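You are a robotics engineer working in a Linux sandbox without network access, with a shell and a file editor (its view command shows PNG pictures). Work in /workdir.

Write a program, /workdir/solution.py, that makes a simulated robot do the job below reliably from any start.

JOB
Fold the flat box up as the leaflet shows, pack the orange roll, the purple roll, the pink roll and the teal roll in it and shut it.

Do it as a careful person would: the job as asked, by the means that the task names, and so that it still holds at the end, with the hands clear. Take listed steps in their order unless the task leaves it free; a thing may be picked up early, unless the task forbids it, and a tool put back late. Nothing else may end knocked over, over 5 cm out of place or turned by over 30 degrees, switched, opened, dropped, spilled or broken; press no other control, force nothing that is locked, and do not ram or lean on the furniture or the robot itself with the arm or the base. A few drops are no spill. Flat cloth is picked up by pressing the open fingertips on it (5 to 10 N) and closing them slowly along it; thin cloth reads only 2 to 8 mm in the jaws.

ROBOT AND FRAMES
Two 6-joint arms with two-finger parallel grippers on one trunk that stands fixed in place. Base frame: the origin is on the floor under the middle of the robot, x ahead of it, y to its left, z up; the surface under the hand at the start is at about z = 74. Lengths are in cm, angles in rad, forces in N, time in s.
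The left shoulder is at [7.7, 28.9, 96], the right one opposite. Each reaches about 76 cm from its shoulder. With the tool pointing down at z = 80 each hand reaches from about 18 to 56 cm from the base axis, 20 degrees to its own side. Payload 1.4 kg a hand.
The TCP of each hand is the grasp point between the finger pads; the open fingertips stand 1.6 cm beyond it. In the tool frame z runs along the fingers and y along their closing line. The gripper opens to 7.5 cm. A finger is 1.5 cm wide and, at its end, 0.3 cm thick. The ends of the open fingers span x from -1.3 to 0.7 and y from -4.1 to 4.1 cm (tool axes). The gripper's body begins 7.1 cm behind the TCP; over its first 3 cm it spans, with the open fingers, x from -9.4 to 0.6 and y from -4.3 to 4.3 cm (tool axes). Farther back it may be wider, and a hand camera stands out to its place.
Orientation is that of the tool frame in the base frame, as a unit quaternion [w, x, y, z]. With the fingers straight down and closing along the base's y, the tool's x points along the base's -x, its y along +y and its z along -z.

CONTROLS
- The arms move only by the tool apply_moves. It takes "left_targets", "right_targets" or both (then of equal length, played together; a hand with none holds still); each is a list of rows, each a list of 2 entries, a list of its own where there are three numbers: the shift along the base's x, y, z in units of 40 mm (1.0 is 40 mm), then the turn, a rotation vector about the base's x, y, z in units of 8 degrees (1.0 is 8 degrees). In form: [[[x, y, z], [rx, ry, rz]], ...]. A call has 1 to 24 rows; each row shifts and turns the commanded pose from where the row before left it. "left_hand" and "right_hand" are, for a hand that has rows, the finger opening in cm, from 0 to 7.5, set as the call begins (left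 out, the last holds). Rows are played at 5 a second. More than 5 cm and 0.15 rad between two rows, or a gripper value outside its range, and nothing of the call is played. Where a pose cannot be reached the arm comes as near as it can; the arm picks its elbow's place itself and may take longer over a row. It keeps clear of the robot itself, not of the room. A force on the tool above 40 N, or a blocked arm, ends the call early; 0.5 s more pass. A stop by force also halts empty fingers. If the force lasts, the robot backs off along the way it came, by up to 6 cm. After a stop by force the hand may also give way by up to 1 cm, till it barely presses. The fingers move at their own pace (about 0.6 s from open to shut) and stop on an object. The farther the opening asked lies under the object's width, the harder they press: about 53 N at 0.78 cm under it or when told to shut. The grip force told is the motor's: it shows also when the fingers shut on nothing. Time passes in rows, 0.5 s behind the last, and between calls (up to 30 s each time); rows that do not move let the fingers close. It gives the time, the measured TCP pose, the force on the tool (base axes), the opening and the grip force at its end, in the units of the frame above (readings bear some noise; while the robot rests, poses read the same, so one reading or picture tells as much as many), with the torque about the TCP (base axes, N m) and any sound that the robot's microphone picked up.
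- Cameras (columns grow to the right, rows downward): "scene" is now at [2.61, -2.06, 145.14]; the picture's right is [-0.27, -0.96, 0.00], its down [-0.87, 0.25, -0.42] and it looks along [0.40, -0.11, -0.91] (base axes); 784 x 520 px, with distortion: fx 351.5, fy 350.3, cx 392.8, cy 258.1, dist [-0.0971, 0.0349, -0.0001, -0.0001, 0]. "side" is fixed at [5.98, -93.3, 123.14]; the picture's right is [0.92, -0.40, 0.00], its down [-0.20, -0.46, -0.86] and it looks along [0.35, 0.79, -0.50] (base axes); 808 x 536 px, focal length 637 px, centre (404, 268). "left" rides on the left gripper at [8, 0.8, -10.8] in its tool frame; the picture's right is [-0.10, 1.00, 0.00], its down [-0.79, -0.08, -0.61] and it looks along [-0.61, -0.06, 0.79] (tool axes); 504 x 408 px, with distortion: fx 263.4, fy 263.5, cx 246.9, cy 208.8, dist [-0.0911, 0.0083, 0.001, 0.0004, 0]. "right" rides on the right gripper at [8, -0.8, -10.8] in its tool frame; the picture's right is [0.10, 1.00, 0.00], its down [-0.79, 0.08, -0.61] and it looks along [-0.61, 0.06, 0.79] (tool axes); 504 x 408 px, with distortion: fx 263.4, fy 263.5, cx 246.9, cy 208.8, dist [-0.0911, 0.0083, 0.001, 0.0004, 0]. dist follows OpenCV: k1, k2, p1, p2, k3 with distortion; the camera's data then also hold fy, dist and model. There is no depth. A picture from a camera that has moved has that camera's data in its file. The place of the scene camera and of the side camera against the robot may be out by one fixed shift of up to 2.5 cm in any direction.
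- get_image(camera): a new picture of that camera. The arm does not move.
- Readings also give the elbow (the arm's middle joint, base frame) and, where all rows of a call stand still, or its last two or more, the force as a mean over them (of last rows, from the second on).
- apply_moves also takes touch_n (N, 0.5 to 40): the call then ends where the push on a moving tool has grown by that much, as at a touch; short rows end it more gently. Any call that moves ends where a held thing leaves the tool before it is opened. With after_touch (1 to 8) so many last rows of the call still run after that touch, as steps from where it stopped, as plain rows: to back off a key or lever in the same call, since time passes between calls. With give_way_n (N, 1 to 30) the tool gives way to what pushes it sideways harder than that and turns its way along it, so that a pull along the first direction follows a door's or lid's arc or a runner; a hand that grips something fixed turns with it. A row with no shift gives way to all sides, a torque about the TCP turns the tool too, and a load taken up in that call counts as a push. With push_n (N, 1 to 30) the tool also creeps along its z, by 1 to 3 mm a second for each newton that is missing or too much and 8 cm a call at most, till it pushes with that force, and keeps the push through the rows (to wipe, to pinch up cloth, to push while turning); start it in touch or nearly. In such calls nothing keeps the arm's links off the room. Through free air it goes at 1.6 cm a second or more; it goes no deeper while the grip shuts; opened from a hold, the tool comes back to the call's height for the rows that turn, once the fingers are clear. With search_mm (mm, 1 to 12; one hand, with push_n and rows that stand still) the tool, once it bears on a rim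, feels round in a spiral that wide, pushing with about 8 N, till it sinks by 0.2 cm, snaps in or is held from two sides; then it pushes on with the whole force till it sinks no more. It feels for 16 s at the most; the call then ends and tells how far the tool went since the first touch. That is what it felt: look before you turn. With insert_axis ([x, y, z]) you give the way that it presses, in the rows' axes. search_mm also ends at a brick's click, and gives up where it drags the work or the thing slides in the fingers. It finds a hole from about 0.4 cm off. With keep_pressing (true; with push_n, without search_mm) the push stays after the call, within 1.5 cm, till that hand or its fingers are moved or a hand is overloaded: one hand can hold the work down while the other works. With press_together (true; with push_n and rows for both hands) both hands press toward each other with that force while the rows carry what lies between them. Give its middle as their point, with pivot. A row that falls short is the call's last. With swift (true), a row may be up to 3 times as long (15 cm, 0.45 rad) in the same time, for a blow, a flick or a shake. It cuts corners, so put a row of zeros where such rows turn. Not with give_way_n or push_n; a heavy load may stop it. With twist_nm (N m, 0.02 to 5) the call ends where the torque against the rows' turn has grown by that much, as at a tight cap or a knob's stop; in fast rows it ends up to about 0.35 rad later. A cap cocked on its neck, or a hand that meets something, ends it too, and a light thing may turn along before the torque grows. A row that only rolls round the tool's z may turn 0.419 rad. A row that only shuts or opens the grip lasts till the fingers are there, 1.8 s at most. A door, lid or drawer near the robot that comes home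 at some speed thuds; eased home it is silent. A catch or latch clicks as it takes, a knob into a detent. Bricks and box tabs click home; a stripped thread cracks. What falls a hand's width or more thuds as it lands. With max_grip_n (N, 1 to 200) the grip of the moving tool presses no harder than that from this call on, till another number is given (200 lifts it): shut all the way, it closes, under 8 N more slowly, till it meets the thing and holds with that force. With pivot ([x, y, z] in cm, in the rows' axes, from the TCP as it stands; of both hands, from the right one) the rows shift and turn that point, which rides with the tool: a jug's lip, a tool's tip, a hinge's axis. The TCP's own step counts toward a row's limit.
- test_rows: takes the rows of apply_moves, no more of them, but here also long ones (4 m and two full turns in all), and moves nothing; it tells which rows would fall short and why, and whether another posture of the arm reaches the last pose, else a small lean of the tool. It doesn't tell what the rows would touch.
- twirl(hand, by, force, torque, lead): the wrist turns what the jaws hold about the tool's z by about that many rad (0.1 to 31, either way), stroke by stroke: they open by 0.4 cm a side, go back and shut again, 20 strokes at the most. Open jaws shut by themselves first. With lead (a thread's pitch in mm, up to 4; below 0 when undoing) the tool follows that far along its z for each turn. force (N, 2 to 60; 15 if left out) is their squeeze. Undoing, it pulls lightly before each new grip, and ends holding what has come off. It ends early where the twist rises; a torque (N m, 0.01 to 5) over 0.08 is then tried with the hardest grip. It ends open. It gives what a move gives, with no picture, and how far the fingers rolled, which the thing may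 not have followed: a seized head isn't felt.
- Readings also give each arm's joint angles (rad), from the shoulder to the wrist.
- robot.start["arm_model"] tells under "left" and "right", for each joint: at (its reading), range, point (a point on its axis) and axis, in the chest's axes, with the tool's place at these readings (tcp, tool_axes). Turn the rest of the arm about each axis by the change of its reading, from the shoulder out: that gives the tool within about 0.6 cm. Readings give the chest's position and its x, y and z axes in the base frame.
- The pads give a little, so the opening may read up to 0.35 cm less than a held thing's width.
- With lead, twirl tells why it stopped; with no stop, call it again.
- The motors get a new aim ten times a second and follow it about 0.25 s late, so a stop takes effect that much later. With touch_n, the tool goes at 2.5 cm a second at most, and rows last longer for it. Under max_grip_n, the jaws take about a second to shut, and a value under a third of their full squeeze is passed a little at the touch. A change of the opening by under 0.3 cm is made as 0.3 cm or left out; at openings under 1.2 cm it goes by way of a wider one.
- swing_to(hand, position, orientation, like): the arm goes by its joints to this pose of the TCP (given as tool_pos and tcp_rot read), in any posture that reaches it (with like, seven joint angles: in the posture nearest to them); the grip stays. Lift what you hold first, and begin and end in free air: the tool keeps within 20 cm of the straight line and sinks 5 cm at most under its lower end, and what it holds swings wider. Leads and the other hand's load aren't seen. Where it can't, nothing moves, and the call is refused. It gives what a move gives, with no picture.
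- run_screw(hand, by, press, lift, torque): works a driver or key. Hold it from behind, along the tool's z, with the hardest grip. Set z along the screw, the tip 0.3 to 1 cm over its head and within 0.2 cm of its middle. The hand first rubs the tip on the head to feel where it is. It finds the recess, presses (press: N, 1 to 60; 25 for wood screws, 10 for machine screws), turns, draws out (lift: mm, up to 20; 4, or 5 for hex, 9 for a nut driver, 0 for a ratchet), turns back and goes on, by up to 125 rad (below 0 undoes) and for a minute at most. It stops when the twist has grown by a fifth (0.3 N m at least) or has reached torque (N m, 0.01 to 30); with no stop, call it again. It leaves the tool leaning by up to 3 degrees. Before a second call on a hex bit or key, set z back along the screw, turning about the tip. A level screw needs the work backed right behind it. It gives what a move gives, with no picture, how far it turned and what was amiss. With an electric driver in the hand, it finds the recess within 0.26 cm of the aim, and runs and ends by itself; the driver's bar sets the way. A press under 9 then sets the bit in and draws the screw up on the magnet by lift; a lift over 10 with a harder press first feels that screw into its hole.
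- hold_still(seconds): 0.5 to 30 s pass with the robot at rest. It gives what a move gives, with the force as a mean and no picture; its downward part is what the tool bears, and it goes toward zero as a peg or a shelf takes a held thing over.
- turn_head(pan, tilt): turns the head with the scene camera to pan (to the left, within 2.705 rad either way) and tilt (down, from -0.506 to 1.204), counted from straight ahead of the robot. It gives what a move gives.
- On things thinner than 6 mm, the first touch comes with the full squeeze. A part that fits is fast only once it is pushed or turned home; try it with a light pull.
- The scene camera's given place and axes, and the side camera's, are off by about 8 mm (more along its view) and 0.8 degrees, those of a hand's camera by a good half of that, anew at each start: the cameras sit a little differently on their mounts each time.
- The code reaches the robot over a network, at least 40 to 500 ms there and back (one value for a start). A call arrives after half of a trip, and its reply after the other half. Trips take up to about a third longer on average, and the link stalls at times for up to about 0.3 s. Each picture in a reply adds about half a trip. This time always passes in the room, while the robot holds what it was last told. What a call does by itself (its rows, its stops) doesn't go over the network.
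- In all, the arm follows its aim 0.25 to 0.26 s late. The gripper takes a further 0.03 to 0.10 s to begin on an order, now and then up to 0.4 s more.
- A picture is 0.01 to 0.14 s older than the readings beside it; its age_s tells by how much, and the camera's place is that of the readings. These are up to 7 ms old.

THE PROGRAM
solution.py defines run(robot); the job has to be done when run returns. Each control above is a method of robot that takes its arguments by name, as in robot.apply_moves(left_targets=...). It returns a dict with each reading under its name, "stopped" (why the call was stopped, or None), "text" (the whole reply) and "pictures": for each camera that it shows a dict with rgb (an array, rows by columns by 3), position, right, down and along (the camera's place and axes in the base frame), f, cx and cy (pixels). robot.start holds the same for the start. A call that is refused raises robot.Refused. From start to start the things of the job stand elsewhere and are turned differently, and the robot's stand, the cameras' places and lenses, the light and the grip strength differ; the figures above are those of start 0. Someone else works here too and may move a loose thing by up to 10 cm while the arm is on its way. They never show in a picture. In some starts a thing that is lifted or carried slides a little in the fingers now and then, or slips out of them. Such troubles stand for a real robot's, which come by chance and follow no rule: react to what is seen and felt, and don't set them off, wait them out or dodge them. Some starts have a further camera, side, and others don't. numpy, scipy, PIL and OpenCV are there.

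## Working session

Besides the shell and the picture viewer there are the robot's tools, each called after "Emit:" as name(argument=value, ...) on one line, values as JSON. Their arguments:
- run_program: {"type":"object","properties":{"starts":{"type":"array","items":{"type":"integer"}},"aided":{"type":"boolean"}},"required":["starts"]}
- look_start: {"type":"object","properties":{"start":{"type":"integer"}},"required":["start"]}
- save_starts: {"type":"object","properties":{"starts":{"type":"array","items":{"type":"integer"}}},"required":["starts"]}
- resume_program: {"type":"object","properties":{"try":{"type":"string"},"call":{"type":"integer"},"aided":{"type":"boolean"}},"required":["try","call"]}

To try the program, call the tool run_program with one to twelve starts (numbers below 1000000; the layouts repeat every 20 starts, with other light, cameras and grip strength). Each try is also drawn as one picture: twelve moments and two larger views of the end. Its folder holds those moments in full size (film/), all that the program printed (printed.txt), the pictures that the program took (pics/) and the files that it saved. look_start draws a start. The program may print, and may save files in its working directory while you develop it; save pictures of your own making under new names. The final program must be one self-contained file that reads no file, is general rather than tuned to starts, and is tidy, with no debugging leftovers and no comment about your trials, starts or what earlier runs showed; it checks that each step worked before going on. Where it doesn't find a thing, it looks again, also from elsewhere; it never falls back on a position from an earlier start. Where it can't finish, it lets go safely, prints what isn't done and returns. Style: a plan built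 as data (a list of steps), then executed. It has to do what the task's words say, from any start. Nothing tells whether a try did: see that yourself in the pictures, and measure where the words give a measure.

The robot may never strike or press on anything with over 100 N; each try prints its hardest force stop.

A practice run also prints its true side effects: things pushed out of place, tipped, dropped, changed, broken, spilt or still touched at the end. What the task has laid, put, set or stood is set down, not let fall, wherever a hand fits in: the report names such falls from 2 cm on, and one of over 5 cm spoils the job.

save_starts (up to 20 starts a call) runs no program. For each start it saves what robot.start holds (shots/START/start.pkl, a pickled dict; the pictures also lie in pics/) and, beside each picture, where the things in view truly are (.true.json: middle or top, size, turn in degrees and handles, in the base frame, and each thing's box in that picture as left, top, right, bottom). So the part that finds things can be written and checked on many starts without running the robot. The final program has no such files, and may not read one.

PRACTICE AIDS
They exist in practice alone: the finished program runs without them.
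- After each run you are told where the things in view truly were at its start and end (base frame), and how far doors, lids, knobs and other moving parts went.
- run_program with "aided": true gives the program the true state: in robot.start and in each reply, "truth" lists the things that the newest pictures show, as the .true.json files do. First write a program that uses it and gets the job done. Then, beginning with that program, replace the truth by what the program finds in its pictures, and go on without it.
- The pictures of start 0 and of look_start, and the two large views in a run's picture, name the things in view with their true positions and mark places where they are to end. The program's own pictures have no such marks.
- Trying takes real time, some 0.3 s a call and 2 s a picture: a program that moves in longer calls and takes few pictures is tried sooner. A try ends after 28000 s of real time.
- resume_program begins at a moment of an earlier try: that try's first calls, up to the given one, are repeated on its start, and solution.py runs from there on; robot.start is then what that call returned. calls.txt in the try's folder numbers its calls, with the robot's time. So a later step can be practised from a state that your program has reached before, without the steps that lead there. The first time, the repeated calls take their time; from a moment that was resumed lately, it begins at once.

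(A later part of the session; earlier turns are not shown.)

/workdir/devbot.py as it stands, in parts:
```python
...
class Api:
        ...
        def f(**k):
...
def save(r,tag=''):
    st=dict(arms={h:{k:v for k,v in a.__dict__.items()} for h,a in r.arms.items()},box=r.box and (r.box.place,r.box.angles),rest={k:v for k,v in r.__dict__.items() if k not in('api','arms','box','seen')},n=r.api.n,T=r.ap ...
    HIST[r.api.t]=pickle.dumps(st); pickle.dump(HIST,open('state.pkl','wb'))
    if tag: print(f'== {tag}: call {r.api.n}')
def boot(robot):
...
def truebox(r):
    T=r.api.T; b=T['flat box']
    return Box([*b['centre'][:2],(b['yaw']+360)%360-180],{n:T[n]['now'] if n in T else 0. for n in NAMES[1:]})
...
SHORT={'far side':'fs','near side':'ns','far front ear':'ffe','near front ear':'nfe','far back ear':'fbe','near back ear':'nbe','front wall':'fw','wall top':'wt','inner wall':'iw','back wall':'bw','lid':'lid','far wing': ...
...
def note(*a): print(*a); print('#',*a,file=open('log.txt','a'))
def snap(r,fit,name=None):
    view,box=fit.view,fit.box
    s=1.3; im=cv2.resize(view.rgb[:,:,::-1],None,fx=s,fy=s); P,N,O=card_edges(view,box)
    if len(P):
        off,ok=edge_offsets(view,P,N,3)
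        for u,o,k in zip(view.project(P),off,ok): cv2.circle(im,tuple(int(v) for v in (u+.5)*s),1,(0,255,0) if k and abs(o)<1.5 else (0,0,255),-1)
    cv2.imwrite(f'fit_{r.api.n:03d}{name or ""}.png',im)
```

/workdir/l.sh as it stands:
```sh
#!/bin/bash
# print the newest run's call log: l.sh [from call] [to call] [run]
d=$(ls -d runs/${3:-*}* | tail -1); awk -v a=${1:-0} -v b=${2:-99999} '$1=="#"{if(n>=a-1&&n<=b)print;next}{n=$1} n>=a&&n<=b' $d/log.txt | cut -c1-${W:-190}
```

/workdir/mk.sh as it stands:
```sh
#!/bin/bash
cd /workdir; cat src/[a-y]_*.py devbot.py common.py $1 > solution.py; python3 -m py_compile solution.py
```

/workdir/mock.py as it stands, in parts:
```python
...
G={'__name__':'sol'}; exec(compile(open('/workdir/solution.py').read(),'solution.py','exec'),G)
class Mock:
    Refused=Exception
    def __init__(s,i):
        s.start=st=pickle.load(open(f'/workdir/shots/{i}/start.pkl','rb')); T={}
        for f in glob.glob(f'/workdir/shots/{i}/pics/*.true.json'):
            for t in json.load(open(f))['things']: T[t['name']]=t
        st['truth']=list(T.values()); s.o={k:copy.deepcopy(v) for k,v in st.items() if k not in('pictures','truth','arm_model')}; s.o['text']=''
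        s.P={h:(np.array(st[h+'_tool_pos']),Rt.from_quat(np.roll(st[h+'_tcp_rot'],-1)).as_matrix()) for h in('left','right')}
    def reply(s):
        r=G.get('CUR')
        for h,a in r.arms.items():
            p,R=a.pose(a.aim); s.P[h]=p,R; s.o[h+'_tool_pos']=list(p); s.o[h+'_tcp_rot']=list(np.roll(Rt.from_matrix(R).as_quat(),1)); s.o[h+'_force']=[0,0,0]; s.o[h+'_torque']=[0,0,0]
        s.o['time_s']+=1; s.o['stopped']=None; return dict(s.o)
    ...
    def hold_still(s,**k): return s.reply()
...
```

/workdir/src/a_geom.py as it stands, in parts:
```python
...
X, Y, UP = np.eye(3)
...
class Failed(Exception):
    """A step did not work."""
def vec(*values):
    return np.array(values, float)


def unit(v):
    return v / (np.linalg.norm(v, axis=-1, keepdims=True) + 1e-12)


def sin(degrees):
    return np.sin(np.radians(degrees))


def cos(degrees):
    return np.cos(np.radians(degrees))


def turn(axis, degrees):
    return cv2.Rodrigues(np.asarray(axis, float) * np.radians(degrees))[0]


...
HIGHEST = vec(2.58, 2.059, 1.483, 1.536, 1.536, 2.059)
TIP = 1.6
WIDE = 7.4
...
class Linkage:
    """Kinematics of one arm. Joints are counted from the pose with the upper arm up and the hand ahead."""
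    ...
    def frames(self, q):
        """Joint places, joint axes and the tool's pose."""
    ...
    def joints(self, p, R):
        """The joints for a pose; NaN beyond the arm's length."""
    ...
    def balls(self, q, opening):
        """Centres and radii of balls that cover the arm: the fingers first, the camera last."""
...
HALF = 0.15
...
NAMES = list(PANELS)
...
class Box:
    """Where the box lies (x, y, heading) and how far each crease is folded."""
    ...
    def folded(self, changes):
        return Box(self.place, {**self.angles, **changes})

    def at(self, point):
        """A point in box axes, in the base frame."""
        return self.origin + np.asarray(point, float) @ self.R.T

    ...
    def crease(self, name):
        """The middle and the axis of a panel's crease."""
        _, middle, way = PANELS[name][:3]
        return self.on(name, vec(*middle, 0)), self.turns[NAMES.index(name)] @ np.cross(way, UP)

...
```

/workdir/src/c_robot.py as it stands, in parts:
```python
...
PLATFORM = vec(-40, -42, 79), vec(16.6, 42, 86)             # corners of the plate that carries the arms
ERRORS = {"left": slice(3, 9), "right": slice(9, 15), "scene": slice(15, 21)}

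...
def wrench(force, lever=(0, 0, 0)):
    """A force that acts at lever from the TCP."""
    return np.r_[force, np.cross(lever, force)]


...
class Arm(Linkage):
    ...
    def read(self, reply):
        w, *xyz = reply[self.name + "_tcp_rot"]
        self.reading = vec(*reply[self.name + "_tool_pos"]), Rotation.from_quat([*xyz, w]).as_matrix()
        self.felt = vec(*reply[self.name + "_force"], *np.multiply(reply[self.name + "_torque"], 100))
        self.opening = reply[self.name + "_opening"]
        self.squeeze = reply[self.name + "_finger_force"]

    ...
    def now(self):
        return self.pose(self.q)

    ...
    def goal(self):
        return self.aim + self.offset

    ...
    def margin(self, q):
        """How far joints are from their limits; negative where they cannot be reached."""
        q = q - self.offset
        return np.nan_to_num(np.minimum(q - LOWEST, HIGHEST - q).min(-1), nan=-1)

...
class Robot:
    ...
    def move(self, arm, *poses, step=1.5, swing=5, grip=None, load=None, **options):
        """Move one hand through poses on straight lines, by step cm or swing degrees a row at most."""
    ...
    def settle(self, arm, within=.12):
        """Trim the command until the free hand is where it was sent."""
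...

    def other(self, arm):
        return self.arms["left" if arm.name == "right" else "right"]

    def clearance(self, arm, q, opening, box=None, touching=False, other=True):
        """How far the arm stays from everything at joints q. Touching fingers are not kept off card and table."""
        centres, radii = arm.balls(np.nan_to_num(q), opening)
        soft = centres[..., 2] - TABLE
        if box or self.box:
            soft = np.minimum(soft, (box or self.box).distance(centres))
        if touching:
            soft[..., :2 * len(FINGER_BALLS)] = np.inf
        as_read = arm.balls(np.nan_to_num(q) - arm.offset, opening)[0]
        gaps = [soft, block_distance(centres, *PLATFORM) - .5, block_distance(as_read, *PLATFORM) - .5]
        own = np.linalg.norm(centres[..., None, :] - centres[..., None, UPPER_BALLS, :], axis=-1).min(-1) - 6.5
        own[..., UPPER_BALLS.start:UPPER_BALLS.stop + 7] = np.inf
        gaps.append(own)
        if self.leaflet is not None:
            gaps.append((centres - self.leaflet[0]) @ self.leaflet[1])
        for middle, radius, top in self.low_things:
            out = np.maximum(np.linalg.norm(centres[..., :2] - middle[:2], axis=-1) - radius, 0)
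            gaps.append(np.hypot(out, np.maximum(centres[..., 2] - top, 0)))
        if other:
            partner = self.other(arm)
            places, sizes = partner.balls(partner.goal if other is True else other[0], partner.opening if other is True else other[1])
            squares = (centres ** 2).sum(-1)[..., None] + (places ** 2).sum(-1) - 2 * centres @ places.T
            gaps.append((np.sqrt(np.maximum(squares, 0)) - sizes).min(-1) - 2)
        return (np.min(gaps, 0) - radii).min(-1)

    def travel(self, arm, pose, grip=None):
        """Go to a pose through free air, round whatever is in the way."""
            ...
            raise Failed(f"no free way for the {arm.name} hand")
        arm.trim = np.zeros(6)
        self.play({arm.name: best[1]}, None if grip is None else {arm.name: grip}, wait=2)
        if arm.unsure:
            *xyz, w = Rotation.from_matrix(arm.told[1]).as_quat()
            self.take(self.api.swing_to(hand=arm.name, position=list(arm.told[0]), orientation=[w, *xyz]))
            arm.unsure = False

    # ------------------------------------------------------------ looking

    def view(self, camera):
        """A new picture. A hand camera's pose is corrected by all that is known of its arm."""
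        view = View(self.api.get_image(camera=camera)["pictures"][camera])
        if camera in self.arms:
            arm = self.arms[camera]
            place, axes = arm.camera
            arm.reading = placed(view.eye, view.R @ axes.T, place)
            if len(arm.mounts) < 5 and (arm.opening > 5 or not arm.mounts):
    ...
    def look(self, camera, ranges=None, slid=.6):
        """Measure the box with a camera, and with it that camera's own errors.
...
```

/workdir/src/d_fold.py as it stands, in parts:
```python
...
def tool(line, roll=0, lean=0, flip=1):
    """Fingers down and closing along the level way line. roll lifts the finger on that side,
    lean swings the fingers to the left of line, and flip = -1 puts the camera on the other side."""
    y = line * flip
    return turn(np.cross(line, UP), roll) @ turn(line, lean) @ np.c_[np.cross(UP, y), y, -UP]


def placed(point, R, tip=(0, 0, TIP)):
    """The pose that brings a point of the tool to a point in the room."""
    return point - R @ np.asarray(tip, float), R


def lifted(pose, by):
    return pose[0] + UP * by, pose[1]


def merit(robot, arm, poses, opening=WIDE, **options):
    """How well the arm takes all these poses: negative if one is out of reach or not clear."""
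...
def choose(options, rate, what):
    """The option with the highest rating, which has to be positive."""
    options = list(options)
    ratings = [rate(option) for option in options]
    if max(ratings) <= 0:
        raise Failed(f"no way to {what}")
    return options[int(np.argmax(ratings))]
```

```bash
cd /workdir; cp src/e_roll.py old/e_roll_v1.py; cat > src/e_roll.py <<'E'


# ---------------------------------------------------------------- folding a panel off the table

CREASE_SPRING = 0.069    # N cm / degree for each cm of crease
CREASE_LENGTH = {name: 3.5 if "ear" in name else 15 if "wing" in name else 14.4 if name == "flap" else 16 for name in NAMES}
WIDTH = {"far side": 3.92, "near side": 3.92, "front wall": 3.89, "wall top": .68, "inner wall": 3.71,
         "back wall": 3.92, "lid": 16.27, "flap": 3.1}


def springs_back_to(angle):
    return np.maximum(.6 * (angle - 13), 0)


def crease_torque(name, angle, rest):
    return CREASE_SPRING * CREASE_LENGTH[name] * (angle - max(rest, springs_back_to(angle)))


class Section:
    """A hand in a cut across a chain of panels. Points are (out, up) from the first crease, which lies on the table."""

    def __init__(self, robot, arm, chain, along, lean, flip):
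        self.robot, self.arm, self.chain = robot, arm, chain
        self.along, self.lean, self.flip = along, lean, flip
        self.widths = np.array([WIDTH[name] for name in chain])
        self.aim()

    def aim(self):
        middle, self.axis = self.robot.box.crease(self.chain[0])
        self.axis = unit(self.axis * [1, 1, 0])
        self.middle, self.out = middle + self.axis * self.along, np.cross(UP, self.axis)
        self.rests = np.array([self.robot.box.angles[name] for name in self.chain])

    def point(self, out, up):
        return self.middle + self.out * out + UP * up

    def pose(self, point, roll, side=0, back=0):
        """The hand with its fingertips' line through point, which lies side cm outward of the jaws' middle."""
        R = tool(self.out, roll, self.lean, self.flip)
        corner = .55 * np.sign(self.lean * self.flip)
        return placed(self.point(*point), R, (corner, self.flip * side, TIP + back / cos(self.lean)))

    def load(self, pose, point, force, twist=0):
        """A force (out, up) at a point, and a torque that folds."""
        return wrench(self.out * force[0] + UP * force[1], self.point(*point) - pose[0]) + np.r_[0, 0, 0, self.axis * twist]

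    def bent(self, total):
        """The creases' angles where they share alike in raising the last panel to this angle."""
        return self.rests + (total - self.rests.sum()) / len(self.chain)

    def corners(self, angles):
        slopes = np.cumsum(angles)
        return np.cumsum(np.c_[np.r_[0, self.widths * cos(slopes)], np.r_[0, self.widths * sin(slopes)]], 0)

    def edge(self, angles):
        """The lower rim of the last panel's edge."""
        return self.corners(angles)[-1] + HALF * vec(sin(sum(angles)), -cos(sum(angles)))

    def bending(self, pose, angles, press):
        """The load that holds the creases at these angles, pressing the first one down if it can."""
        levers = np.c_[self.corners(angles)[:-1, ::-1] * [1, -1], np.ones(len(angles))]
        torques = [crease_torque(*each) for each in zip(self.chain, angles, self.rests)]
        *force, twist = np.linalg.lstsq(np.r_[levers, self.firm * np.eye(3)[:2]], [*torques, 0, -self.firm * press], rcond=None)[0]
        return self.load(pose, (0, 0), force, twist)

    firm = 100

    def edge_grip(self, inset, roll, depth):
        """With the thumb inset from the crease and the edge depth up the other pad: angle, opening and thumb's place."""
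        thumb = vec(-inset, HALF + .28 * sin(max(roll, 0)))
        totals = np.arange(0, 120, 1.)
        out, up = (np.array([self.edge(self.bent(total)) for total in totals]) - thumb).T
        i = np.abs(up * cos(roll) - out * sin(roll) - depth).argmin()
        return totals[i], out[i] * cos(roll) + up[i] * sin(roll), thumb

    def pinch(self, angles, roll, depth, back=0):
        """With the edge depth up the outer pad and the inner fingertip on the panel: the pose and the opening."""
        slant = min(sum(angles) - roll, 90)
        opening = (depth * cos(slant) + 2 * HALF) / sin(slant)
        return self.pose(self.edge(angles), roll, opening / 2, back - depth), opening

    def room(self, poses, opening):
        """For each pose how well the arm takes it; negative if it does not."""
        q = self.arm.joints(np.array([p for p, _ in poses]), np.array([R for _, R in poses]))
        return np.minimum(self.arm.margin(q) * 10 - .5, self.robot.clearance(self.arm, q, opening, touching=True, other=False) - .3)


def sections(robot, chain, alongs=(0, -3, 3), leans=(0, -10, 10, -20, 20, -30, 30)):
    return [Section(robot, arm, chain, along, lean, flip)
            for arm in robot.arms.values() for along in alongs for lean in leans for flip in (1, -1)]


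def crack(robot, chain):
    """Lift a panel off the table: one finger presses behind its crease while the other squeezes its edge upward."""
    press, squeeze, inward = 22, 11, 3
    rolls = np.arange(-4, 27, 6.)
    model = sections(robot, chain, (0,), (0,))[0]
    out, up = model.edge(model.rests)
    inset, depth, width = 6.6 - out, np.clip(up, 0, 1.5), model.widths.sum()
    grips = {roll: model.edge_grip(inset, roll, depth) for roll in rolls}

    def pose(cut, roll, back=0):
        return cut.pose(grips[roll][2], roll, -grips[roll][1] / 2, back)

    def rate(cut):
        room = cut.room([pose(cut, rolls[0], 7)] + [pose(cut, roll) for roll in rolls], WIDE).min()
        return room if room < 0 else min(room, 1.5) + 1 - abs(cut.lean) / 45 - abs(cut.along) / 20

    cut = choose(sections(robot, chain), rate, f"lift the {chain[-1]}")
    arm, roll = cut.arm, rolls[0]
    _, opening, thumb = grips[roll]
    note("crack", chain, arm.name, cut.along, cut.lean, cut.flip)
    robot.make_way(arm, [pose(cut, roll, 7), pose(cut, rolls[-1])])
    robot.travel(arm, pose(cut, roll, 7), WIDE)
    robot.look(arm.name)
    cut.aim()
    robot.move(arm, cut.pose(thumb, roll, -opening / 2 - .15, 1.2), step=1, wait=1)
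    robot.settle(arm, .25)
    down = pose(cut, roll)
    robot.move(arm, cut.pose(thumb, roll, -opening / 2 - .15), step=.3, load=cut.load(down, thumb, (0, -2)), wait=2)
    robot.move(arm, down, load=cut.load(down, thumb, (0, -2)), grip=opening - .1, squeeze=20, wait=3)
    for share in (.5, 1):
        robot.move(arm, load=cut.load(down, thumb, (0, -press * share)), wait=3)
    robot.move(arm, load=cut.load(down, thumb, (-inward, -press)), grip=opening - 1.5, squeeze=squeeze, wait=3)
    for roll in rolls[1:]:
        squeeze = min(squeeze + 2.5, 18)
        total, opening, thumb = grips[roll]
        lift = crease_torque(chain[0], cut.bent(total)[0], cut.rests[0]) / width + 1
        twist = opening * (lift - squeeze * sin(total - roll)) / cos(total - roll)
        robot.move(arm, pose(cut, roll), swing=3.1, load=cut.load(pose(cut, roll), thumb, (-inward, -press), twist),
                   grip=0, squeeze=squeeze, wait=1)
    roll = rolls[len(rolls) // 2]
    back = pose(cut, roll)
    robot.move(arm, back, swing=7, load=cut.load(back, thumb, (0, -.7 * press)), grip=arm.opening + .5, wait=1)
    robot.move(arm, load=cut.load(back, thumb, (0, -1)), grip=min(WIDE, arm.opening + 1), wait=3)
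    robot.move(arm, pose(cut, roll, 4), step=1.2)
    robot.box = robot.box.folded(dict(zip(chain, np.maximum(cut.rests, springs_back_to(cut.bent(min(total, 36)))))))
    return cut


def take_edge(robot, cut, roll, depth, closed, press):
    """Straddle a raised edge and shut the jaws on it, while the panel rises to the angles closed."""
    arm = cut.arm
    robot.travel(arm, cut.pinch(cut.rests, roll, depth, depth + 5)[0], 6)
    robot.look(arm.name)
    cut.aim()
    pose, opening = cut.pinch(cut.rests, roll, depth)
    robot.move(arm, cut.pinch(cut.rests, roll, depth, depth + 1)[0], step=1, grip=opening + 1.2, wait=1)
    robot.settle(arm, .25)
    robot.move(arm, pose, step=.4, load=wrench(-UP * 1.5), wait=2)
    for share in (1 / 3, 2 / 3, 1):
        angles = cut.rests + (closed - cut.rests) * share
        pose, opening = cut.pinch(angles, roll, depth)
        robot.move(arm, pose, load=cut.bending(pose, angles, press), grip=opening * (share < 1), squeeze=200, step=.6, wait=2)


def steer(robot, cut, start, end, depth, press, wait=0):
    """Bend a pinched panel's chain from one set of angles to another."""
    count = max(1, int(np.ceil(max(np.abs(np.cumsum(end - start)).max() / 20, np.linalg.norm(cut.edge(end) - cut.edge(start)) / 5))))
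    for i in range(count):
        stages = [start + (end - start) * (i + share) / count for share in (.25, .5, .75, 1)]
        poses = [cut.pinch(angles, sum(angles) - 90, depth)[0] for angles in stages]
        robot.move(cut.arm, *poses, swing=9, step=3, load=cut.bending(poses[-1], stages[-1], press), wait=wait * (i == count - 1))
        cut.rests = np.maximum(cut.rests, springs_back_to(stages[-1]))


def curl(robot, chain, most=165):
    """Pinch a raised panel and turn it over, so that it springs back to a steep angle."""
    press, rolls = 5, np.arange(-25, most - 89, 5.)

    def depth_at(cut, roll):
        return min(2.2, (cut.edge(cut.rests)[1] + HALF) / cos(roll), (cut.widths[-1] - .6) * sin(cut.rests.sum() - roll))

    def rate(cut):
        turning = cut.room([cut.pinch(cut.bent(90 + roll), roll, 2)[0] for roll in rolls], 1)
        entering = cut.room([cut.pinch(cut.rests, roll, depth_at(cut, roll), back)[0] for roll in rolls[:6] for back in (0, 6)], 6)
        starts = np.flatnonzero(np.minimum(turning[:6], entering.reshape(-1, 2).min(1)) > 0)
        if not len(starts):
            return -1
        first = starts[np.abs(rolls[starts] - np.clip(cut.rests.sum() - 40, -25, 0)).argmin()]
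        cut.rolls = rolls[first], rolls[first + np.argmax(np.r_[turning[first:], -1] < 0) - 1]
        return cut.rolls[1] - .4 * max(cut.rolls[0] - cut.rests.sum() + 40, 0) - abs(cut.lean) / 10 - abs(cut.along) / 3

    cut = choose(sections(robot, chain), rate, f"turn the {chain[-1]} over")
    arm, (first, last) = cut.arm, cut.rolls
    depth = depth_at(cut, first)
    note("curl", chain, arm.name, cut.along, cut.lean, cut.flip, cut.rolls, round(depth, 1))
    closed, over = cut.bent(90 + first), cut.bent(90 + last)
    robot.make_way(arm, [cut.pinch(cut.bent(90 + roll), roll, depth, back)[0] for roll in (first, last / 2, last) for back in (0, 7)])
    take_edge(robot, cut, first, depth, closed, press)
    steer(robot, cut, closed, over, depth, press, wait=2)
    eased = cut.bent(max(cut.rests.sum(), 90 + first))
    steer(robot, cut, over, eased, depth, 1, wait=1)
    robot.move(arm, grip=3, wait=3)
    robot.move(arm, cut.pinch(eased, sum(eased) - 90, depth, depth + 4)[0], step=1.2, grip=4)
    robot.box = robot.box.folded(dict(zip(chain, cut.rests)))
    return cut
E
python3 - <<'E'
s=open('/workdir/src/c_robot.py').read()
s=s.replace('''            places, sizes = partner.balls(partner.goal if other is True else other[0], partner.opening if other is True else other[1])
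''','''            places, sizes = partner.balls(partner.goal[None] if other is True else other, partner.opening if other is True else WIDE)
            places, sizes = places.reshape(-1, 3), np.tile(sizes, len(places))
''')
s=s.replace('''    # ------------------------------------------------------------ looking
''','''    def park(self, arm):
        self.travel(arm, PARKED[arm.name], WIDE)

    def make_way(self, arm, poses):
        """Park the other hand if it is near any of these poses."""
        partner = self.other(arm)
        q = arm.joints(np.array([p for p, _ in poses]), np.array([R for _, R in poses]))
        if np.linalg.norm(partner.now[0] - PARKED[partner.name][0]) > 5:
            self.park(partner)

    # ------------------------------------------------------------ looking
''')
s=s.replace('''ERRORS = {''','''PARKED = {"left": (vec(28, 32, 100), turn(Y, 180)), "right": (vec(20, -54, 103), turn(UP, -50) @ turn(Y, 180))}
ERRORS = {''')
open('/workdir/src/c_robot.py','w').write(s)
E
cat > common.py <<'E'
def calibrate(r,arm,spots):
    for (x,y,z),head,roll,lean in spots:
        opts=[placed(r.box.at((x+dx,y+dy,z)),tool(turn(UP,head+dh)@Y,roll,lean+dl)) for dx in (0,-4,4) for dy in (0,5) for dh in (0,-25,25) for dl in (0,-15,-30,-45,15)]
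        ok=[o for o in opts if merit(r,arm,[o])>1]
        r.travel(arm,ok[0],WIDE); f=r.look(arm.name,slid=0); snap(r,f)
        note('cal',arm.name,f'{np.degrees(arm.offset).round(1)} {f.change[:3]} {np.degrees(f.change[3:]).round(1)} {f.agree}/{f.count}')
def drag(r,arm,goal):
    a=r.box; b=Box(goal,a.angles); R=tool(Y)
    def P(box,h,z): return placed(box.at((0,0,z)),turn(UP,box.place[2]+h)@R)
    h=choose((0,30,-30,60,-60,90,-90),lambda h:merit(r,arm,[P(a,h,4),P(a,h,.3),P(b,h,.3)]),'drag')
    r.travel(arm,P(a,h,3),WIDE); r.move(arm,P(a,h,.3),step=.5,load=wrench(-UP*5),wait=2)
    way=unit(b.origin-a.origin)
    r.move(arm,P(b,h,.3),step=.5,swing=2,load=wrench(-UP*5+way*2),wait=2)
    r.move(arm,load=wrench(-UP*2),wait=2); r.move(arm,P(b,h,9),step=1); r.box=b; r.look(arm.name,slid=1.5)
def sync(r,tag=''):
    "take the truth for the box"
    if globals().get('MOCK'): save(r,tag); return
    r.api.hold_still(seconds=.5) if 0 else None
    t=truebox(r); d=t.place-r.box.place
    note(tag,' '.join(f'{SHORT[n]}{t.angles[n]:.0f}/{r.box.angles[n]:.0f}' for n in SHORT if t.angles[n]>1 or r.box.angles[n]>1),'slid',d.round(1))
    r.box=t; save(r,tag)
def begin(robot):
    r=boot(robot); R=r.arms['right']; L=r.arms['left']
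    if not r.box:
        r.box=truebox(r); r.doubt[:3,:3]=np.diag(vec(1,1,2)**2)
        r.leaflet=vec(r.api.T['label roll tray']['centre'][0]+17,0,74),vec(-.866,0,.5)
        r.low_things=[(vec(*t['centre']),3.5,76.8) for n,t in r.api.T.items() if n.endswith(' roll')]
        r.park(R)
        calibrate(r,L,[((0,6,14),-50,0,-15),((0,8,9),0,-20,0),((0,8,9),-110,15,-20)]); r.park(L)
        calibrate(r,R,[((2,0,16),0,0,0),((0,-4,8),90,15,0),((-2,-8,8),-60,-20,0),((0,-18,9),0,15,-20)])
        drag(r,R,(36,-16,-10)); save(r,'dragged')
    return r,R,L
E
cat > e23.py <<'E'
RESUME=""
def run(robot):
    r,R,L=begin(robot)
    for name in ('near side','far side'):
        for k in range(4):
            th=r.box.angles[name]
            if th>72: break
            (crack if th<10 else curl)(r,[name]); sync(r,'grip')
E
./mk.sh e23.py; time python3 mock.py 18
```

```text
Traceback (most recent call last):
  File "/workdir/mock.py", line 52, in <module>
    G['run'](m)
    ~~~~~~~~^^^
  File "solution.py", line 1112, in run
    r,R,L=begin(robot)
          ~~~~~^^^^^^^
  File "solution.py", line 1105, in begin
    r.park(R)
    ~~~~~~^^^
  File "solution.py", line 711, in park
    self.travel(arm, PARKED[arm.name], WIDE)
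    ~~~~~~~~~~~^^^^^^^^^^^^^^^^^^^^^^^^^^^^^
  File "solution.py", line 674, in travel
    raise Failed(f"the {arm.name} arm cannot reach there")
sol.Failed: the right arm cannot reach there

real	0m0.555s
user	0m0.593s
sys	0m0.056s
```

```bash
cd /workdir; python3 - <<'E'
s=open('/workdir/src/c_robot.py').read()
import re
s=re.sub(r'PARKED = .*\n','PARKED = {"left": vec(.2, -.3, .4, .9, 0, 0), "right": vec(-1, -.3, .4, .9, 0, 0)}\n',s)
s=s.replace('self.travel(arm, PARKED[arm.name], WIDE)','self.travel(arm, arm.pose(PARKED[arm.name]), WIDE)')
s=s.replace('''        if np.linalg.norm(partner.now[0] - PARKED[partner.name][0]) > 5:''','''        if np.abs(partner.goal - PARKED[partner.name]).max() > .2:''')
open('/workdir/src/c_robot.py','w').write(s)
E
./mk.sh e23.py; time python3 mock.py 18; python3 -c "
exec(open('src/a_geom.py').read()); L=Linkage(vec(6,30,92)); print(L.pose(vec(.2,-.3,.4,.9,0,0))[0])"
```

```text
cal left [ 0.   0.1  0.  -0.  -0.  -0. ] [ 0.02 -0.02 -0.04] [0. 0. 0.] 275/280
cal left [ 0.   0.1 -0.1 -0.  -0.  -0. ] [ 0.01  0.   -0.04] [-0.  0. -0.] 241/245
cal left [ 0.   0.2 -0.2  0.1 -0.   0.1] [ 0.01 -0.04 -0.02] [0.1 0.  0. ] 216/256
cal right [ 0.1  0.   0.  -0.1 -0.1  0.1] [-0.03  0.09 -0.06] [-0.1 -0.  -0.1] 186/200
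cal right [ 0.1  0.2 -0.1  0.  -0.1  0.1] [ 0.05  0.01 -0.05] [0.  0.1 0. ] 159/187
cal right [ 0.1  0.1 -0.1 -0.1 -0.1  0. ] [-0.05 -0.04 -0.03] [ 0.1 -0.1  0. ] 145/147
cal right [ 0.1  0.1  0.1 -0.1 -0.1  0. ] [-0.02  0.03 -0.02] [-0. -0. -0.] 136/136
== dragged: call 25
crack ['near side'] right 0 0 1
== grip: call 41
curl ['near side'] right 0 -30 1 (np.float64(-5.0), np.float64(60.0)) 0.9
== grip: call 58
crack ['far side'] right 0 0 -1
== grip: call 74
curl ['far side'] right 3 0 -1 (np.float64(-15.0), np.float64(60.0)) 1.0
== grip: call 91
[33.88863848 35.6533069  98.14711169]
real	0m13.147s
user	0m20.497s
sys	0m1.484s
```

Emit:
run_program(starts=[18], aided=true)

```text
start 18: the program crashed; ended at 109 s after 46 calls; force stops 1, the hardest at 46 N; side effects: roll box right side is still touched; picture: runs/041_start18/film.png
truly, at the start (base frame, cm): flat box middle [39.5, -10.4, 74.1], turned 173.0 degrees; orange roll middle [35.6, 22.7, 75.5], turned -141.0 degrees; flat box inside top [39.4, -10.5, 74.3], turned 173.0 degrees; purple roll middle [35.4, 14.1, 75.5], turned -106.0 degrees; pink roll middle [44.2, 22.6, 75.5], turned -71.0 degrees; teal roll middle [44.0, 14.0, 75.5], turned -36.0 degrees; flat box right side middle [29.4, -9.2, 74.1], turned to 0.0 degrees (shut 90.0, open 0.0); flat box right front ear middle [30.7, 1.5, 74.1], turned to 0.0 degrees (shut 90.0, open 0.0); label roll tray middle [39.8, 18.4, 74.6], turned -91.0 degrees; flat box right back ear middle [28.2, -19.7, 74.1], turned to 0.0 degrees (shut 90.0, open 0.0); flat box front wall middle [40.7, 0.2, 74.1], turned to -0.0 degrees (shut 90.0, open 0.0); flat box wall top middle [40.9, 2.5, 74.1], turned to 0.0 degrees (shut 90.0, open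 0.0); flat box back wall middle [38.2, -20.9, 74.1], turned to -0.0 degrees (shut 90.0, open 0.0); flat box inner wall middle [41.2, 4.7, 74.1], turned to 0.0 degrees (shut 90.0, open 0.0); flat box right lid wing middle [27.9, -30.2, 74.1], turned to 0.0 degrees (shut 90.0, open 0.0); flat box left side middle [49.5, -11.5, 74.1], turned to 0.0 degrees (shut 90.0, open 0.0)
truly, at the end (base frame, cm): flat box middle [38.8, -14.1, 74.1], turned 171.0 degrees; orange roll middle [35.6, 22.7, 75.5], turned -141.0 degrees; flat box inside top [38.8, -14.2, 74.3], turned 171.0 degrees; purple roll middle [35.4, 14.1, 75.5], turned -106.0 degrees; pink roll middle [44.2, 22.6, 75.5], turned -71.0 degrees; teal roll middle [44.0, 14.0, 75.5], turned -36.0 degrees; flat box right side middle [28.8, -12.4, 74.6], turned to 11.9 degrees (shut 90.0, open 0.0); flat box right back ear middle [27.2, -22.8, 74.6], turned to 0.0 degrees (shut 90.0, open 0.0); flat box right front ear middle [30.6, -1.8, 74.6], turned to 0.0 degrees (shut 90.0, open 0.0); flat box back wall middle [37.1, -24.5, 74.2], turned to -0.0 degrees (shut 90.0, open 0.0); flat box front wall middle [40.5, -3.6, 74.2], turned to 0.4 degrees (shut 90.0, open 0.0); flat box right lid wing middle [26.3, -33.3, 74.2], turned to 0.1 degrees (shut 90.0, open 0.0); flat box wall top middle [40.9, -1.3, 74.2], turned to -0.0 degrees (shut 90.0, open 0.0); flat box inner wall middle [41.2, 0.9, 74.2], turned to -0.0 degrees (shut 90.0, open 0.0); flat box lid middle [35.4, -34.5, 74.1], turned to 0.0 degrees (shut 90.0, open 0.0); flat box left side middle [48.8, -15.7, 74.1], turned to -0.0 degrees (shut 90.0, open 0.0)
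truly, parts that move: flat box right side turns from 90 (shut) to 0 (open) degrees: 0 at the start, 0 to 40.3 on the way, 11.9 at the end; flat box right front ear turns from 90 (shut) to 0 (open) degrees: 0 at the start, 0 to 0 on the way, 0 at the end; flat box right back ear turns from 90 (shut) to 0 (open) degrees: 0 at the start, 0 to 0 on the way, 0 at the end; flat box front wall turns from 90 (shut) to 0 (open) degrees: -0 at the start, -0 to 0.4 on the way, 0.4 at the end; flat box wall top turns from 90 (shut) to 0 (open) degrees: 0 at the start, 0 to 0 on the way, -0 at the end; flat box back wall turns from 90 (shut) to 0 (open) degrees: -0 at the start, -0 to -0 on the way, -0 at the end; flat box inner wall turns from 90 (shut) to 0 (open) degrees: 0 at the start, 0 to 0 on the way, -0 at the end; flat box right lid wing turns from 90 (shut) to 0 (open) degrees: 0 at the start, 0 to 0.1 on the way, 0.1 at the end
KEY 4 taken 
cal left [-0.1  1.  -1.   2.4  3.1 -0.8] [ 0.23 -0.12  0.14] [ 3.8 -0.4  2. ] 255/285
cal left [-0.3  0.6  0.   2.3  3.3 -1.3] [-0.25  0.06 -0.11] [ 0.8  1.1 -0.7] 234/245
cal left [-0.4  0.1  0.8  2.2  3.5 -2.1] [0.01 0.32 0.01] [0.6 0.4 0.5] 246/262
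cal right [ 0.8 -1.1  1.1 -2.4  0.6 -0.1] [-0.46  0.5  -0.16] [ 1.6 -1.9  0.5] 174/194
cal right [ 1.4 -1.4  1.9 -3.6 -0.2  0.3] [-0.57  0.14 -0.12] [-0.6 -1.1 -0.1] 176/189
cal right [ 1.4 -2.   2.8 -4.  -0.4 -0.3] [-0.49  0.14  0.03] [0.1 0.1 0.3] 153/157
cal right [ 1.5 -1.3  1.6 -3.5 -0.5 -0.6] [-0.02 -0.25  0.23] [-0.  -0.2 -0.2] 134/141
== dragged: call 25
crack ['near side'] right 0 0 1
grip ns16/14 slid [-0.4 -0.9 -2. ]
== grip: call 41
curl ['near side'] right 0 -30 1 (np.float64(-10.0), np.float64(55.0)) 1.1
STOP 46 stopped in row 2 (right hand): the force on the tool passed its limit at 46 N (the readings are from after the
Traceback (most recent call last):
  File "solution.py", line 1117, in run
    (crack if th<10 else curl)(r,[name]); sync(r,'grip')
    ~~~~~~~~~~~~~~~~~~~~~~~~~~^^^^^^^^^^
  File "solution.py", line 991, in curl
    take_edge(robot, cut, first, depth, closed, press)
    ~~~~~~~~~^^^^^^^^^^^^^^^^^^^^^^^^^^^^^^^^^^^^^^^^^
  File "solution.py", line 955, in take_edge
    robot.move(arm, pose, load=cut.bending(pose, angles, press), grip=opening * (share < 1), squeeze=200, step=.6, wait=2)
    ~~~~~~~~~~^^^^^^^^^^^^^^^^^^^^^^^^^^^^^^^^^^^^^^^^^^^^^^^^^^^^^^^^^^^^^^^^^^^^^^^^^^^^^^^^^^^^^^^^^^^^^^^^^^^^^^^^^^^^
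  File "solution.py", line 626, in move
    return self.play({arm.name: path}, None if grip is None else {arm.name: grip},
           ~~~~~~~~~^^^^^^^^^^^^^^^^^^^^^^^^^^^^^^^^^^^^^^^^^^^^^^^^^^^^^^^^^^^^^^
  File "solution.py", line 615, in play
    raise Stopped(trouble)
<run_path>.Stopped: stopped in row 2 (right hand): the force on the tool passed its limit at 46 N (the readings are from after the stop); the commanded pose is now the measured one
```

```bash
cd /workdir; ./l.sh 18 50; ls runs/041*/ runs/041*/pics | head -60 | tr '\n' ' '
```

```text
18 travel:704 R15 e0.1,-0.1,0.0 r0,0,0 F3,0,0 T-1,6,-6 o7.5g0 | 
# cal right [ 1.5 -1.3  1.6 -3.5 -0.5 -0.6] [-0.02 -0.25  0.23] [-0.  -0.2 -0.2] 134/141
20 travel:704 R15 e-0.2,0.0,0.0 r0,0,0 F-3,-3,0 T5,1,6 o7.5g0 | 
21 drag:1088 R8 e-0.5,-0.3,0.4 r-1,1,0 F0,-1,11 T37,-1,0 o7.5g0 | 
22 drag:1090 R17 e0.7,0.1,0.1 r0,-2,0 F3,3,6 T13,-4,-2 o7.5g0 |  B37.0,-14.8,-8.0
23 drag:1091 R3 e0.5,0.0,0.0 r0,-1,0 F2,2,2 T-8,1,-7 o7.5g0 | 
24 drag:1091 R9 e0.4,-0.1,-0.1 r0,-1,0 F-1,0,-2 T0,-2,-4 o7.5g0 | 
# crack ['near side'] right 0 0 1
26 travel:704 R24 e0.1,0.1,-0.2 r0,0,0 F2,2,0 T-2,8,-4 o7.5g0 | 
28 crack:918 R7 e-0.1,-0.1,0.0 r0,0,0 F1,0,0 T-4,6,-5 o7.5g0 | 
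29 crack:921 R6 e-0.4,-0.4,0.3 r-1,0,0 F0,-1,8 T3,25,-13 o7.5g0 | 
30 crack:922 R4 e-0.9,-0.5,0.2 r-1,2,0 F-4,-1,5 T4,9,1 o6.5g1 | 
31 crack:924 R4 e-0.9,-0.4,0.3 r-1,2,0 F-1,-1,18 T18,23,1 o6.5g0 | 
32 crack:924 R4 e-0.5,-0.2,0.4 r-1,2,0 F0,0,30 T18,-81,8 o6.5g0 | 
33 crack:925 R4 e-0.5,-0.3,0.4 r-1,2,0 F-3,-1,29 T7,-56,4 o5.8g10 | 
34 crack:931 R3 e-0.7,-0.3,0.4 r-1,1,0 F-7,0,28 T3,-108,11 o5.8g17 | ns8
35 crack:931 R3 e-0.7,-0.3,0.4 r-1,1,0 F-6,-1,26 T14,-107,14 o5.7g14 | ns17
36 crack:931 R3 e-0.9,-0.3,0.4 r-1,2,0 F-7,0,26 T15,-89,17 o5.6g15 | ns27
37 crack:931 R3 e-1.1,-0.3,0.4 r-1,3,0 F-5,1,23 T6,-55,6 o5.1g12 | ns35
38 crack:931 R3 e-1.6,-0.3,0.4 r-1,4,0 F-6,1,24 T5,-36,6 o4.6g11 | ns40
39 crack:935 R3 e-1.3,-0.1,0.2 r0,3,0 F1,1,16 T13,-35,17 o5.0g0 | ns16
40 crack:936 R4 e-1.7,-0.4,0.2 r0,3,0 F-2,0,4 T9,-1,6 o6.0g0 | 
41 crack:937 R4 e0.3,0.3,-0.2 r1,-1,0 F0,0,-1 T1,3,-5 o6.0g0 | 
# grip ns16/14 slid [-0.4 -0.9 -2. ]
# curl ['near side'] right 0 -30 1 (np.float64(-10.0), np.float64(55.0)) 1.1
42 travel:704 R18 e-0.1,-0.1,-0.1 r0,0,0 F1,1,1 T-7,5,-4 o6.0g0 | 
44 take_edge:949 R6 e0.2,0.0,0.1 r0,0,0 F-1,-1,0 T-2,5,6 o4.2g0 | 
45 take_edge:951 R8 e-0.6,-1.1,0.4 r-2,2,-1 F-8,-14,32 T0,65,40 o4.2g0 | 
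46 take_edge:955 R4 e0.3,0.1,-0.6 r0,1,0 F2,1,-1 T3,-3,0 o3.2g0 | ns12 B38.8,-14.0,-9.0
runs/041_start18/: calls.txt film film.png fit_004.png fit_006.png fit_008.png fit_012.png fit_014.png fit_017.png fit_019.png log.txt look_004.pkl look_006.pkl look_008.pkl look_012.pkl look_014.pkl look_017.pkl look_019.pkl look_025.pkl look_027.pkl look_043.pkl pics printed.txt solution.py state.pkl  runs/041_start18/pics: 000_left.json 000_left.png 000_right.json 000_right.png 000_scene.json 000_scene.png 000_side.json 000_side.png 006_left.json 006_left.png 008_left.json 008_left.png 011_left.json 011_left.png 017_right.json 017_right.png 020_right.json 020_right.png 024_right.json 024_right.png 027_right.json 027_right.png 035_right.json 035_right.png 038_right.json 038_right.png 058_right.json 058_right.png 
```

```bash
cd /workdir; python3 - <<'E'
s=open('/workdir/src/c_robot.py').read()
s=s.replace('''    def other(self, arm):''','''    def land(self, arm, pose, gap=.6):
        """Lower the hand in short steps until it touches; how much higher than pose it does."""
        self.move(arm, lifted(pose, gap), step=.5, wait=1)
        for height in np.arange(gap - .2, -1.7, -.2):
            if arm.felt[2] > 5.5:
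                p, R = arm.now
                return (p - pose[0] + TIP * (R - pose[1])[:, 2])[2]
            self.move(arm, lifted(pose, height), wait=1)
        raise Failed("the fingers found nothing to stand on")

    def other(self, arm):''')
open('/workdir/src/c_robot.py','w').write(s)
s=open('/workdir/src/a_geom.py').read()
s=s.replace("TIP = 1.6","TIP = 1.8")
open('/workdir/src/a_geom.py','w').write(s)
s=open('/workdir/src/e_roll.py').read()
s=s.replace('''        return placed(self.point(*point), R, (corner, self.flip * side, TIP + back / cos(self.lean)))''','''        return placed(self.point(*(point + back * vec(-sin(roll), cos(roll)))), R, (corner, self.flip * side, TIP))''')
s=s.replace('''    down = pose(cut, roll)
    robot.move(arm, cut.pose(thumb, roll, -opening / 2 - .15), step=.3, load=cut.load(down, thumb, (0, -2)), wait=2)
''','''    cut.middle += UP * robot.land(arm, cut.pose(thumb, roll, -opening / 2 - .15))
    down = pose(cut, roll)
''')
s=s.replace('''    robot.move(arm, pose, step=.4, load=wrench(-UP * 1.5), wait=2)
    for share in (1 / 3, 2 / 3, 1):
''','''    if cut.edge(cut.rests)[1] - depth * cos(roll) < .4:
        cut.middle += UP * robot.land(arm, pose)
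    else:
        robot.move(arm, pose, step=.4, wait=2)
    for share in (1 / 3, 2 / 3, 1):
        cut.middle += UP * .1
''')
s=s.replace("abs(cut.lean) / 10 - abs(cut.along) / 3","abs(cut.lean) / 6 - abs(cut.along) / 3")
open('/workdir/src/e_roll.py','w').write(s)
s=open('/workdir/mock.py').read()
s=s.replace("s.o[h+'_force']=[0,0,0];","s.o[h+'_force']=[0,0,8 if any(f.name=='land' and f.f_locals.get('height',1)<.1 for f in frames()) else 0];")
s=s.replace("class Mock:","def frames():\n    import types\n    f=sys._getframe()\n    while f: yield types.SimpleNamespace(name=f.f_code.co_name,f_locals=f.f_locals); f=f.f_back\nclass Mock:")
open('/workdir/mock.py','w').write(s)
E
sed -i 's/RESUME=""/RESUME="041"/' e23.py; ./mk.sh e23.py; python3 mock.py 18 41; grep -n "" runs/041*/calls.txt | sed -n '50,60p' | cut -c1-100
```

```text
curl ['near side'] right 3 -30 1 (np.float64(-15.0), np.float64(55.0)) 1.1
== grip: call 61
crack ['far side'] right 0 0 -1
== grip: call 80
curl ['far side'] right 0 0 -1 (np.float64(-10.0), np.float64(65.0)) 1.0
== grip: call 100
```

Emit:
resume_program(try="041_start18", call=41, aided=true)

```text
start 18: the program ran to its end; ended at 238 s after 86 calls; force stops 0; side effects: none; picture: runs/042_start18/film.png
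truly, at the start (base frame, cm): flat box middle [39.5, -10.4, 74.1], turned 173.0 degrees; orange roll middle [35.6, 22.7, 75.5], turned -141.0 degrees; flat box inside top [39.4, -10.5, 74.3], turned 173.0 degrees; purple roll middle [35.4, 14.1, 75.5], turned -106.0 degrees; pink roll middle [44.2, 22.6, 75.5], turned -71.0 degrees; teal roll middle [44.0, 14.0, 75.5], turned -36.0 degrees; flat box right side middle [29.4, -9.2, 74.1], turned to 0.0 degrees (shut 90.0, open 0.0); flat box right front ear middle [30.7, 1.5, 74.1], turned to 0.0 degrees (shut 90.0, open 0.0); label roll tray middle [39.8, 18.4, 74.6], turned -91.0 degrees; flat box right back ear middle [28.2, -19.7, 74.1], turned to 0.0 degrees (shut 90.0, open 0.0); flat box front wall middle [40.7, 0.2, 74.1], turned to -0.0 degrees (shut 90.0, open 0.0); flat box wall top middle [40.9, 2.5, 74.1], turned to 0.0 degrees (shut 90.0, open 0.0); flat box back wall middle [38.2, -20.9, 74.1], turned to -0.0 degrees (shut 90.0, open 0.0); flat box inner wall middle [41.2, 4.7, 74.1], turned to 0.0 degrees (shut 90.0, open 0.0); flat box right lid wing middle [27.9, -30.2, 74.1], turned to 0.0 degrees (shut 90.0, open 0.0); flat box left side middle [49.5, -11.5, 74.1], turned to 0.0 degrees (shut 90.0, open 0.0)
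truly, at the end (base frame, cm): flat box middle [35.4, -15.4, 74.2], turned 172.0 degrees; orange roll middle [35.6, 22.7, 75.5], turned -141.0 degrees; flat box inside top [35.3, -15.6, 74.3], turned 172.0 degrees; purple roll middle [35.4, 14.1, 75.5], turned -106.0 degrees; pink roll middle [44.2, 22.6, 75.5], turned -71.0 degrees; teal roll middle [44.0, 14.0, 75.5], turned -36.0 degrees; flat box left side middle [43.9, -16.7, 76.1], turned to 75.8 degrees (shut 90.0, open 0.0); flat box left back ear middle [42.4, -27.1, 76.0], turned to -1.4 degrees (shut 90.0, open 0.0); flat box left front ear middle [45.5, -6.1, 76.0], turned to -1.3 degrees (shut 90.0, open 0.0); flat box back wall middle [33.8, -25.9, 74.2], turned to -0.0 degrees (shut 90.0, open 0.0); flat box front wall middle [36.9, -4.9, 74.2], turned to 0.0 degrees (shut 90.0, open 0.0); flat box wall top middle [37.3, -2.7, 74.2], turned to -0.0 degrees (shut 90.0, open 0.0); flat box right side middle [26.8, -14.2, 76.1], turned to 75.5 degrees (shut 90.0, open 0.0); flat box inner wall middle [37.6, -0.4, 74.2], turned to -0.0 degrees (shut 90.0, open 0.0); flat box right back ear middle [25.2, -24.6, 76.0], turned to -1.2 degrees (shut 90.0, open 0.0); flat box left lid wing middle [41.4, -37.5, 74.2], turned to 0.3 degrees (shut 90.0, open 0.0)
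truly, parts that move: flat box right side turns from 90 (shut) to 0 (open) degrees: 0 at the start, 0 to 141.2 on the way, 75.5 at the end; flat box right front ear turns from 90 (shut) to 0 (open) degrees: 0 at the start, -7.7 to 0 on the way, -1.1 at the end; flat box right back ear turns from 90 (shut) to 0 (open) degrees: 0 at the start, -7.8 to 0 on the way, -1.2 at the end; flat box front wall turns from 90 (shut) to 0 (open) degrees: -0 at the start, -0 to 0.5 on the way, 0 at the end; flat box wall top turns from 90 (shut) to 0 (open) degrees: 0 at the start, 0 to 0 on the way, -0 at the end; flat box back wall turns from 90 (shut) to 0 (open) degrees: -0 at the start, -0.7 to 2.6 on the way, -0 at the end; flat box inner wall turns from 90 (shut) to 0 (open) degrees: 0 at the start, 0 to 0 on the way, -0 at the end; flat box right lid wing turns from 90 (shut) to 0 (open) degrees: 0 at the start, 0 to 0.1 on the way, 0.1 at the end
curl ['near side'] right 3 -30 1 (np.float64(-15.0), np.float64(55.0)) 1.1
KEY 43 taken 
grip fs1/0 ns68/79 slid [-0.8 -1.  -2.4]
== grip: call 60
curl ['near side'] right 0 -20 -1 (np.float64(0.0), np.float64(55.0)) 2.2
grip fs1/0 ns76/79 slid [-0.5 -0.8 -3.1]
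== grip: call 76
crack ['far side'] right 0 0 -1
grip fs16/14 ns76/73 slid [-1.9 -0.1 -0.5]
== grip: call 101
curl ['far side'] right 0 0 -1 (np.float64(-10.0), np.float64(60.0)) 1.1
grip fs76/82 ns76/74 slid [-0.1  0.3 -1.4]
== grip: call 127
```

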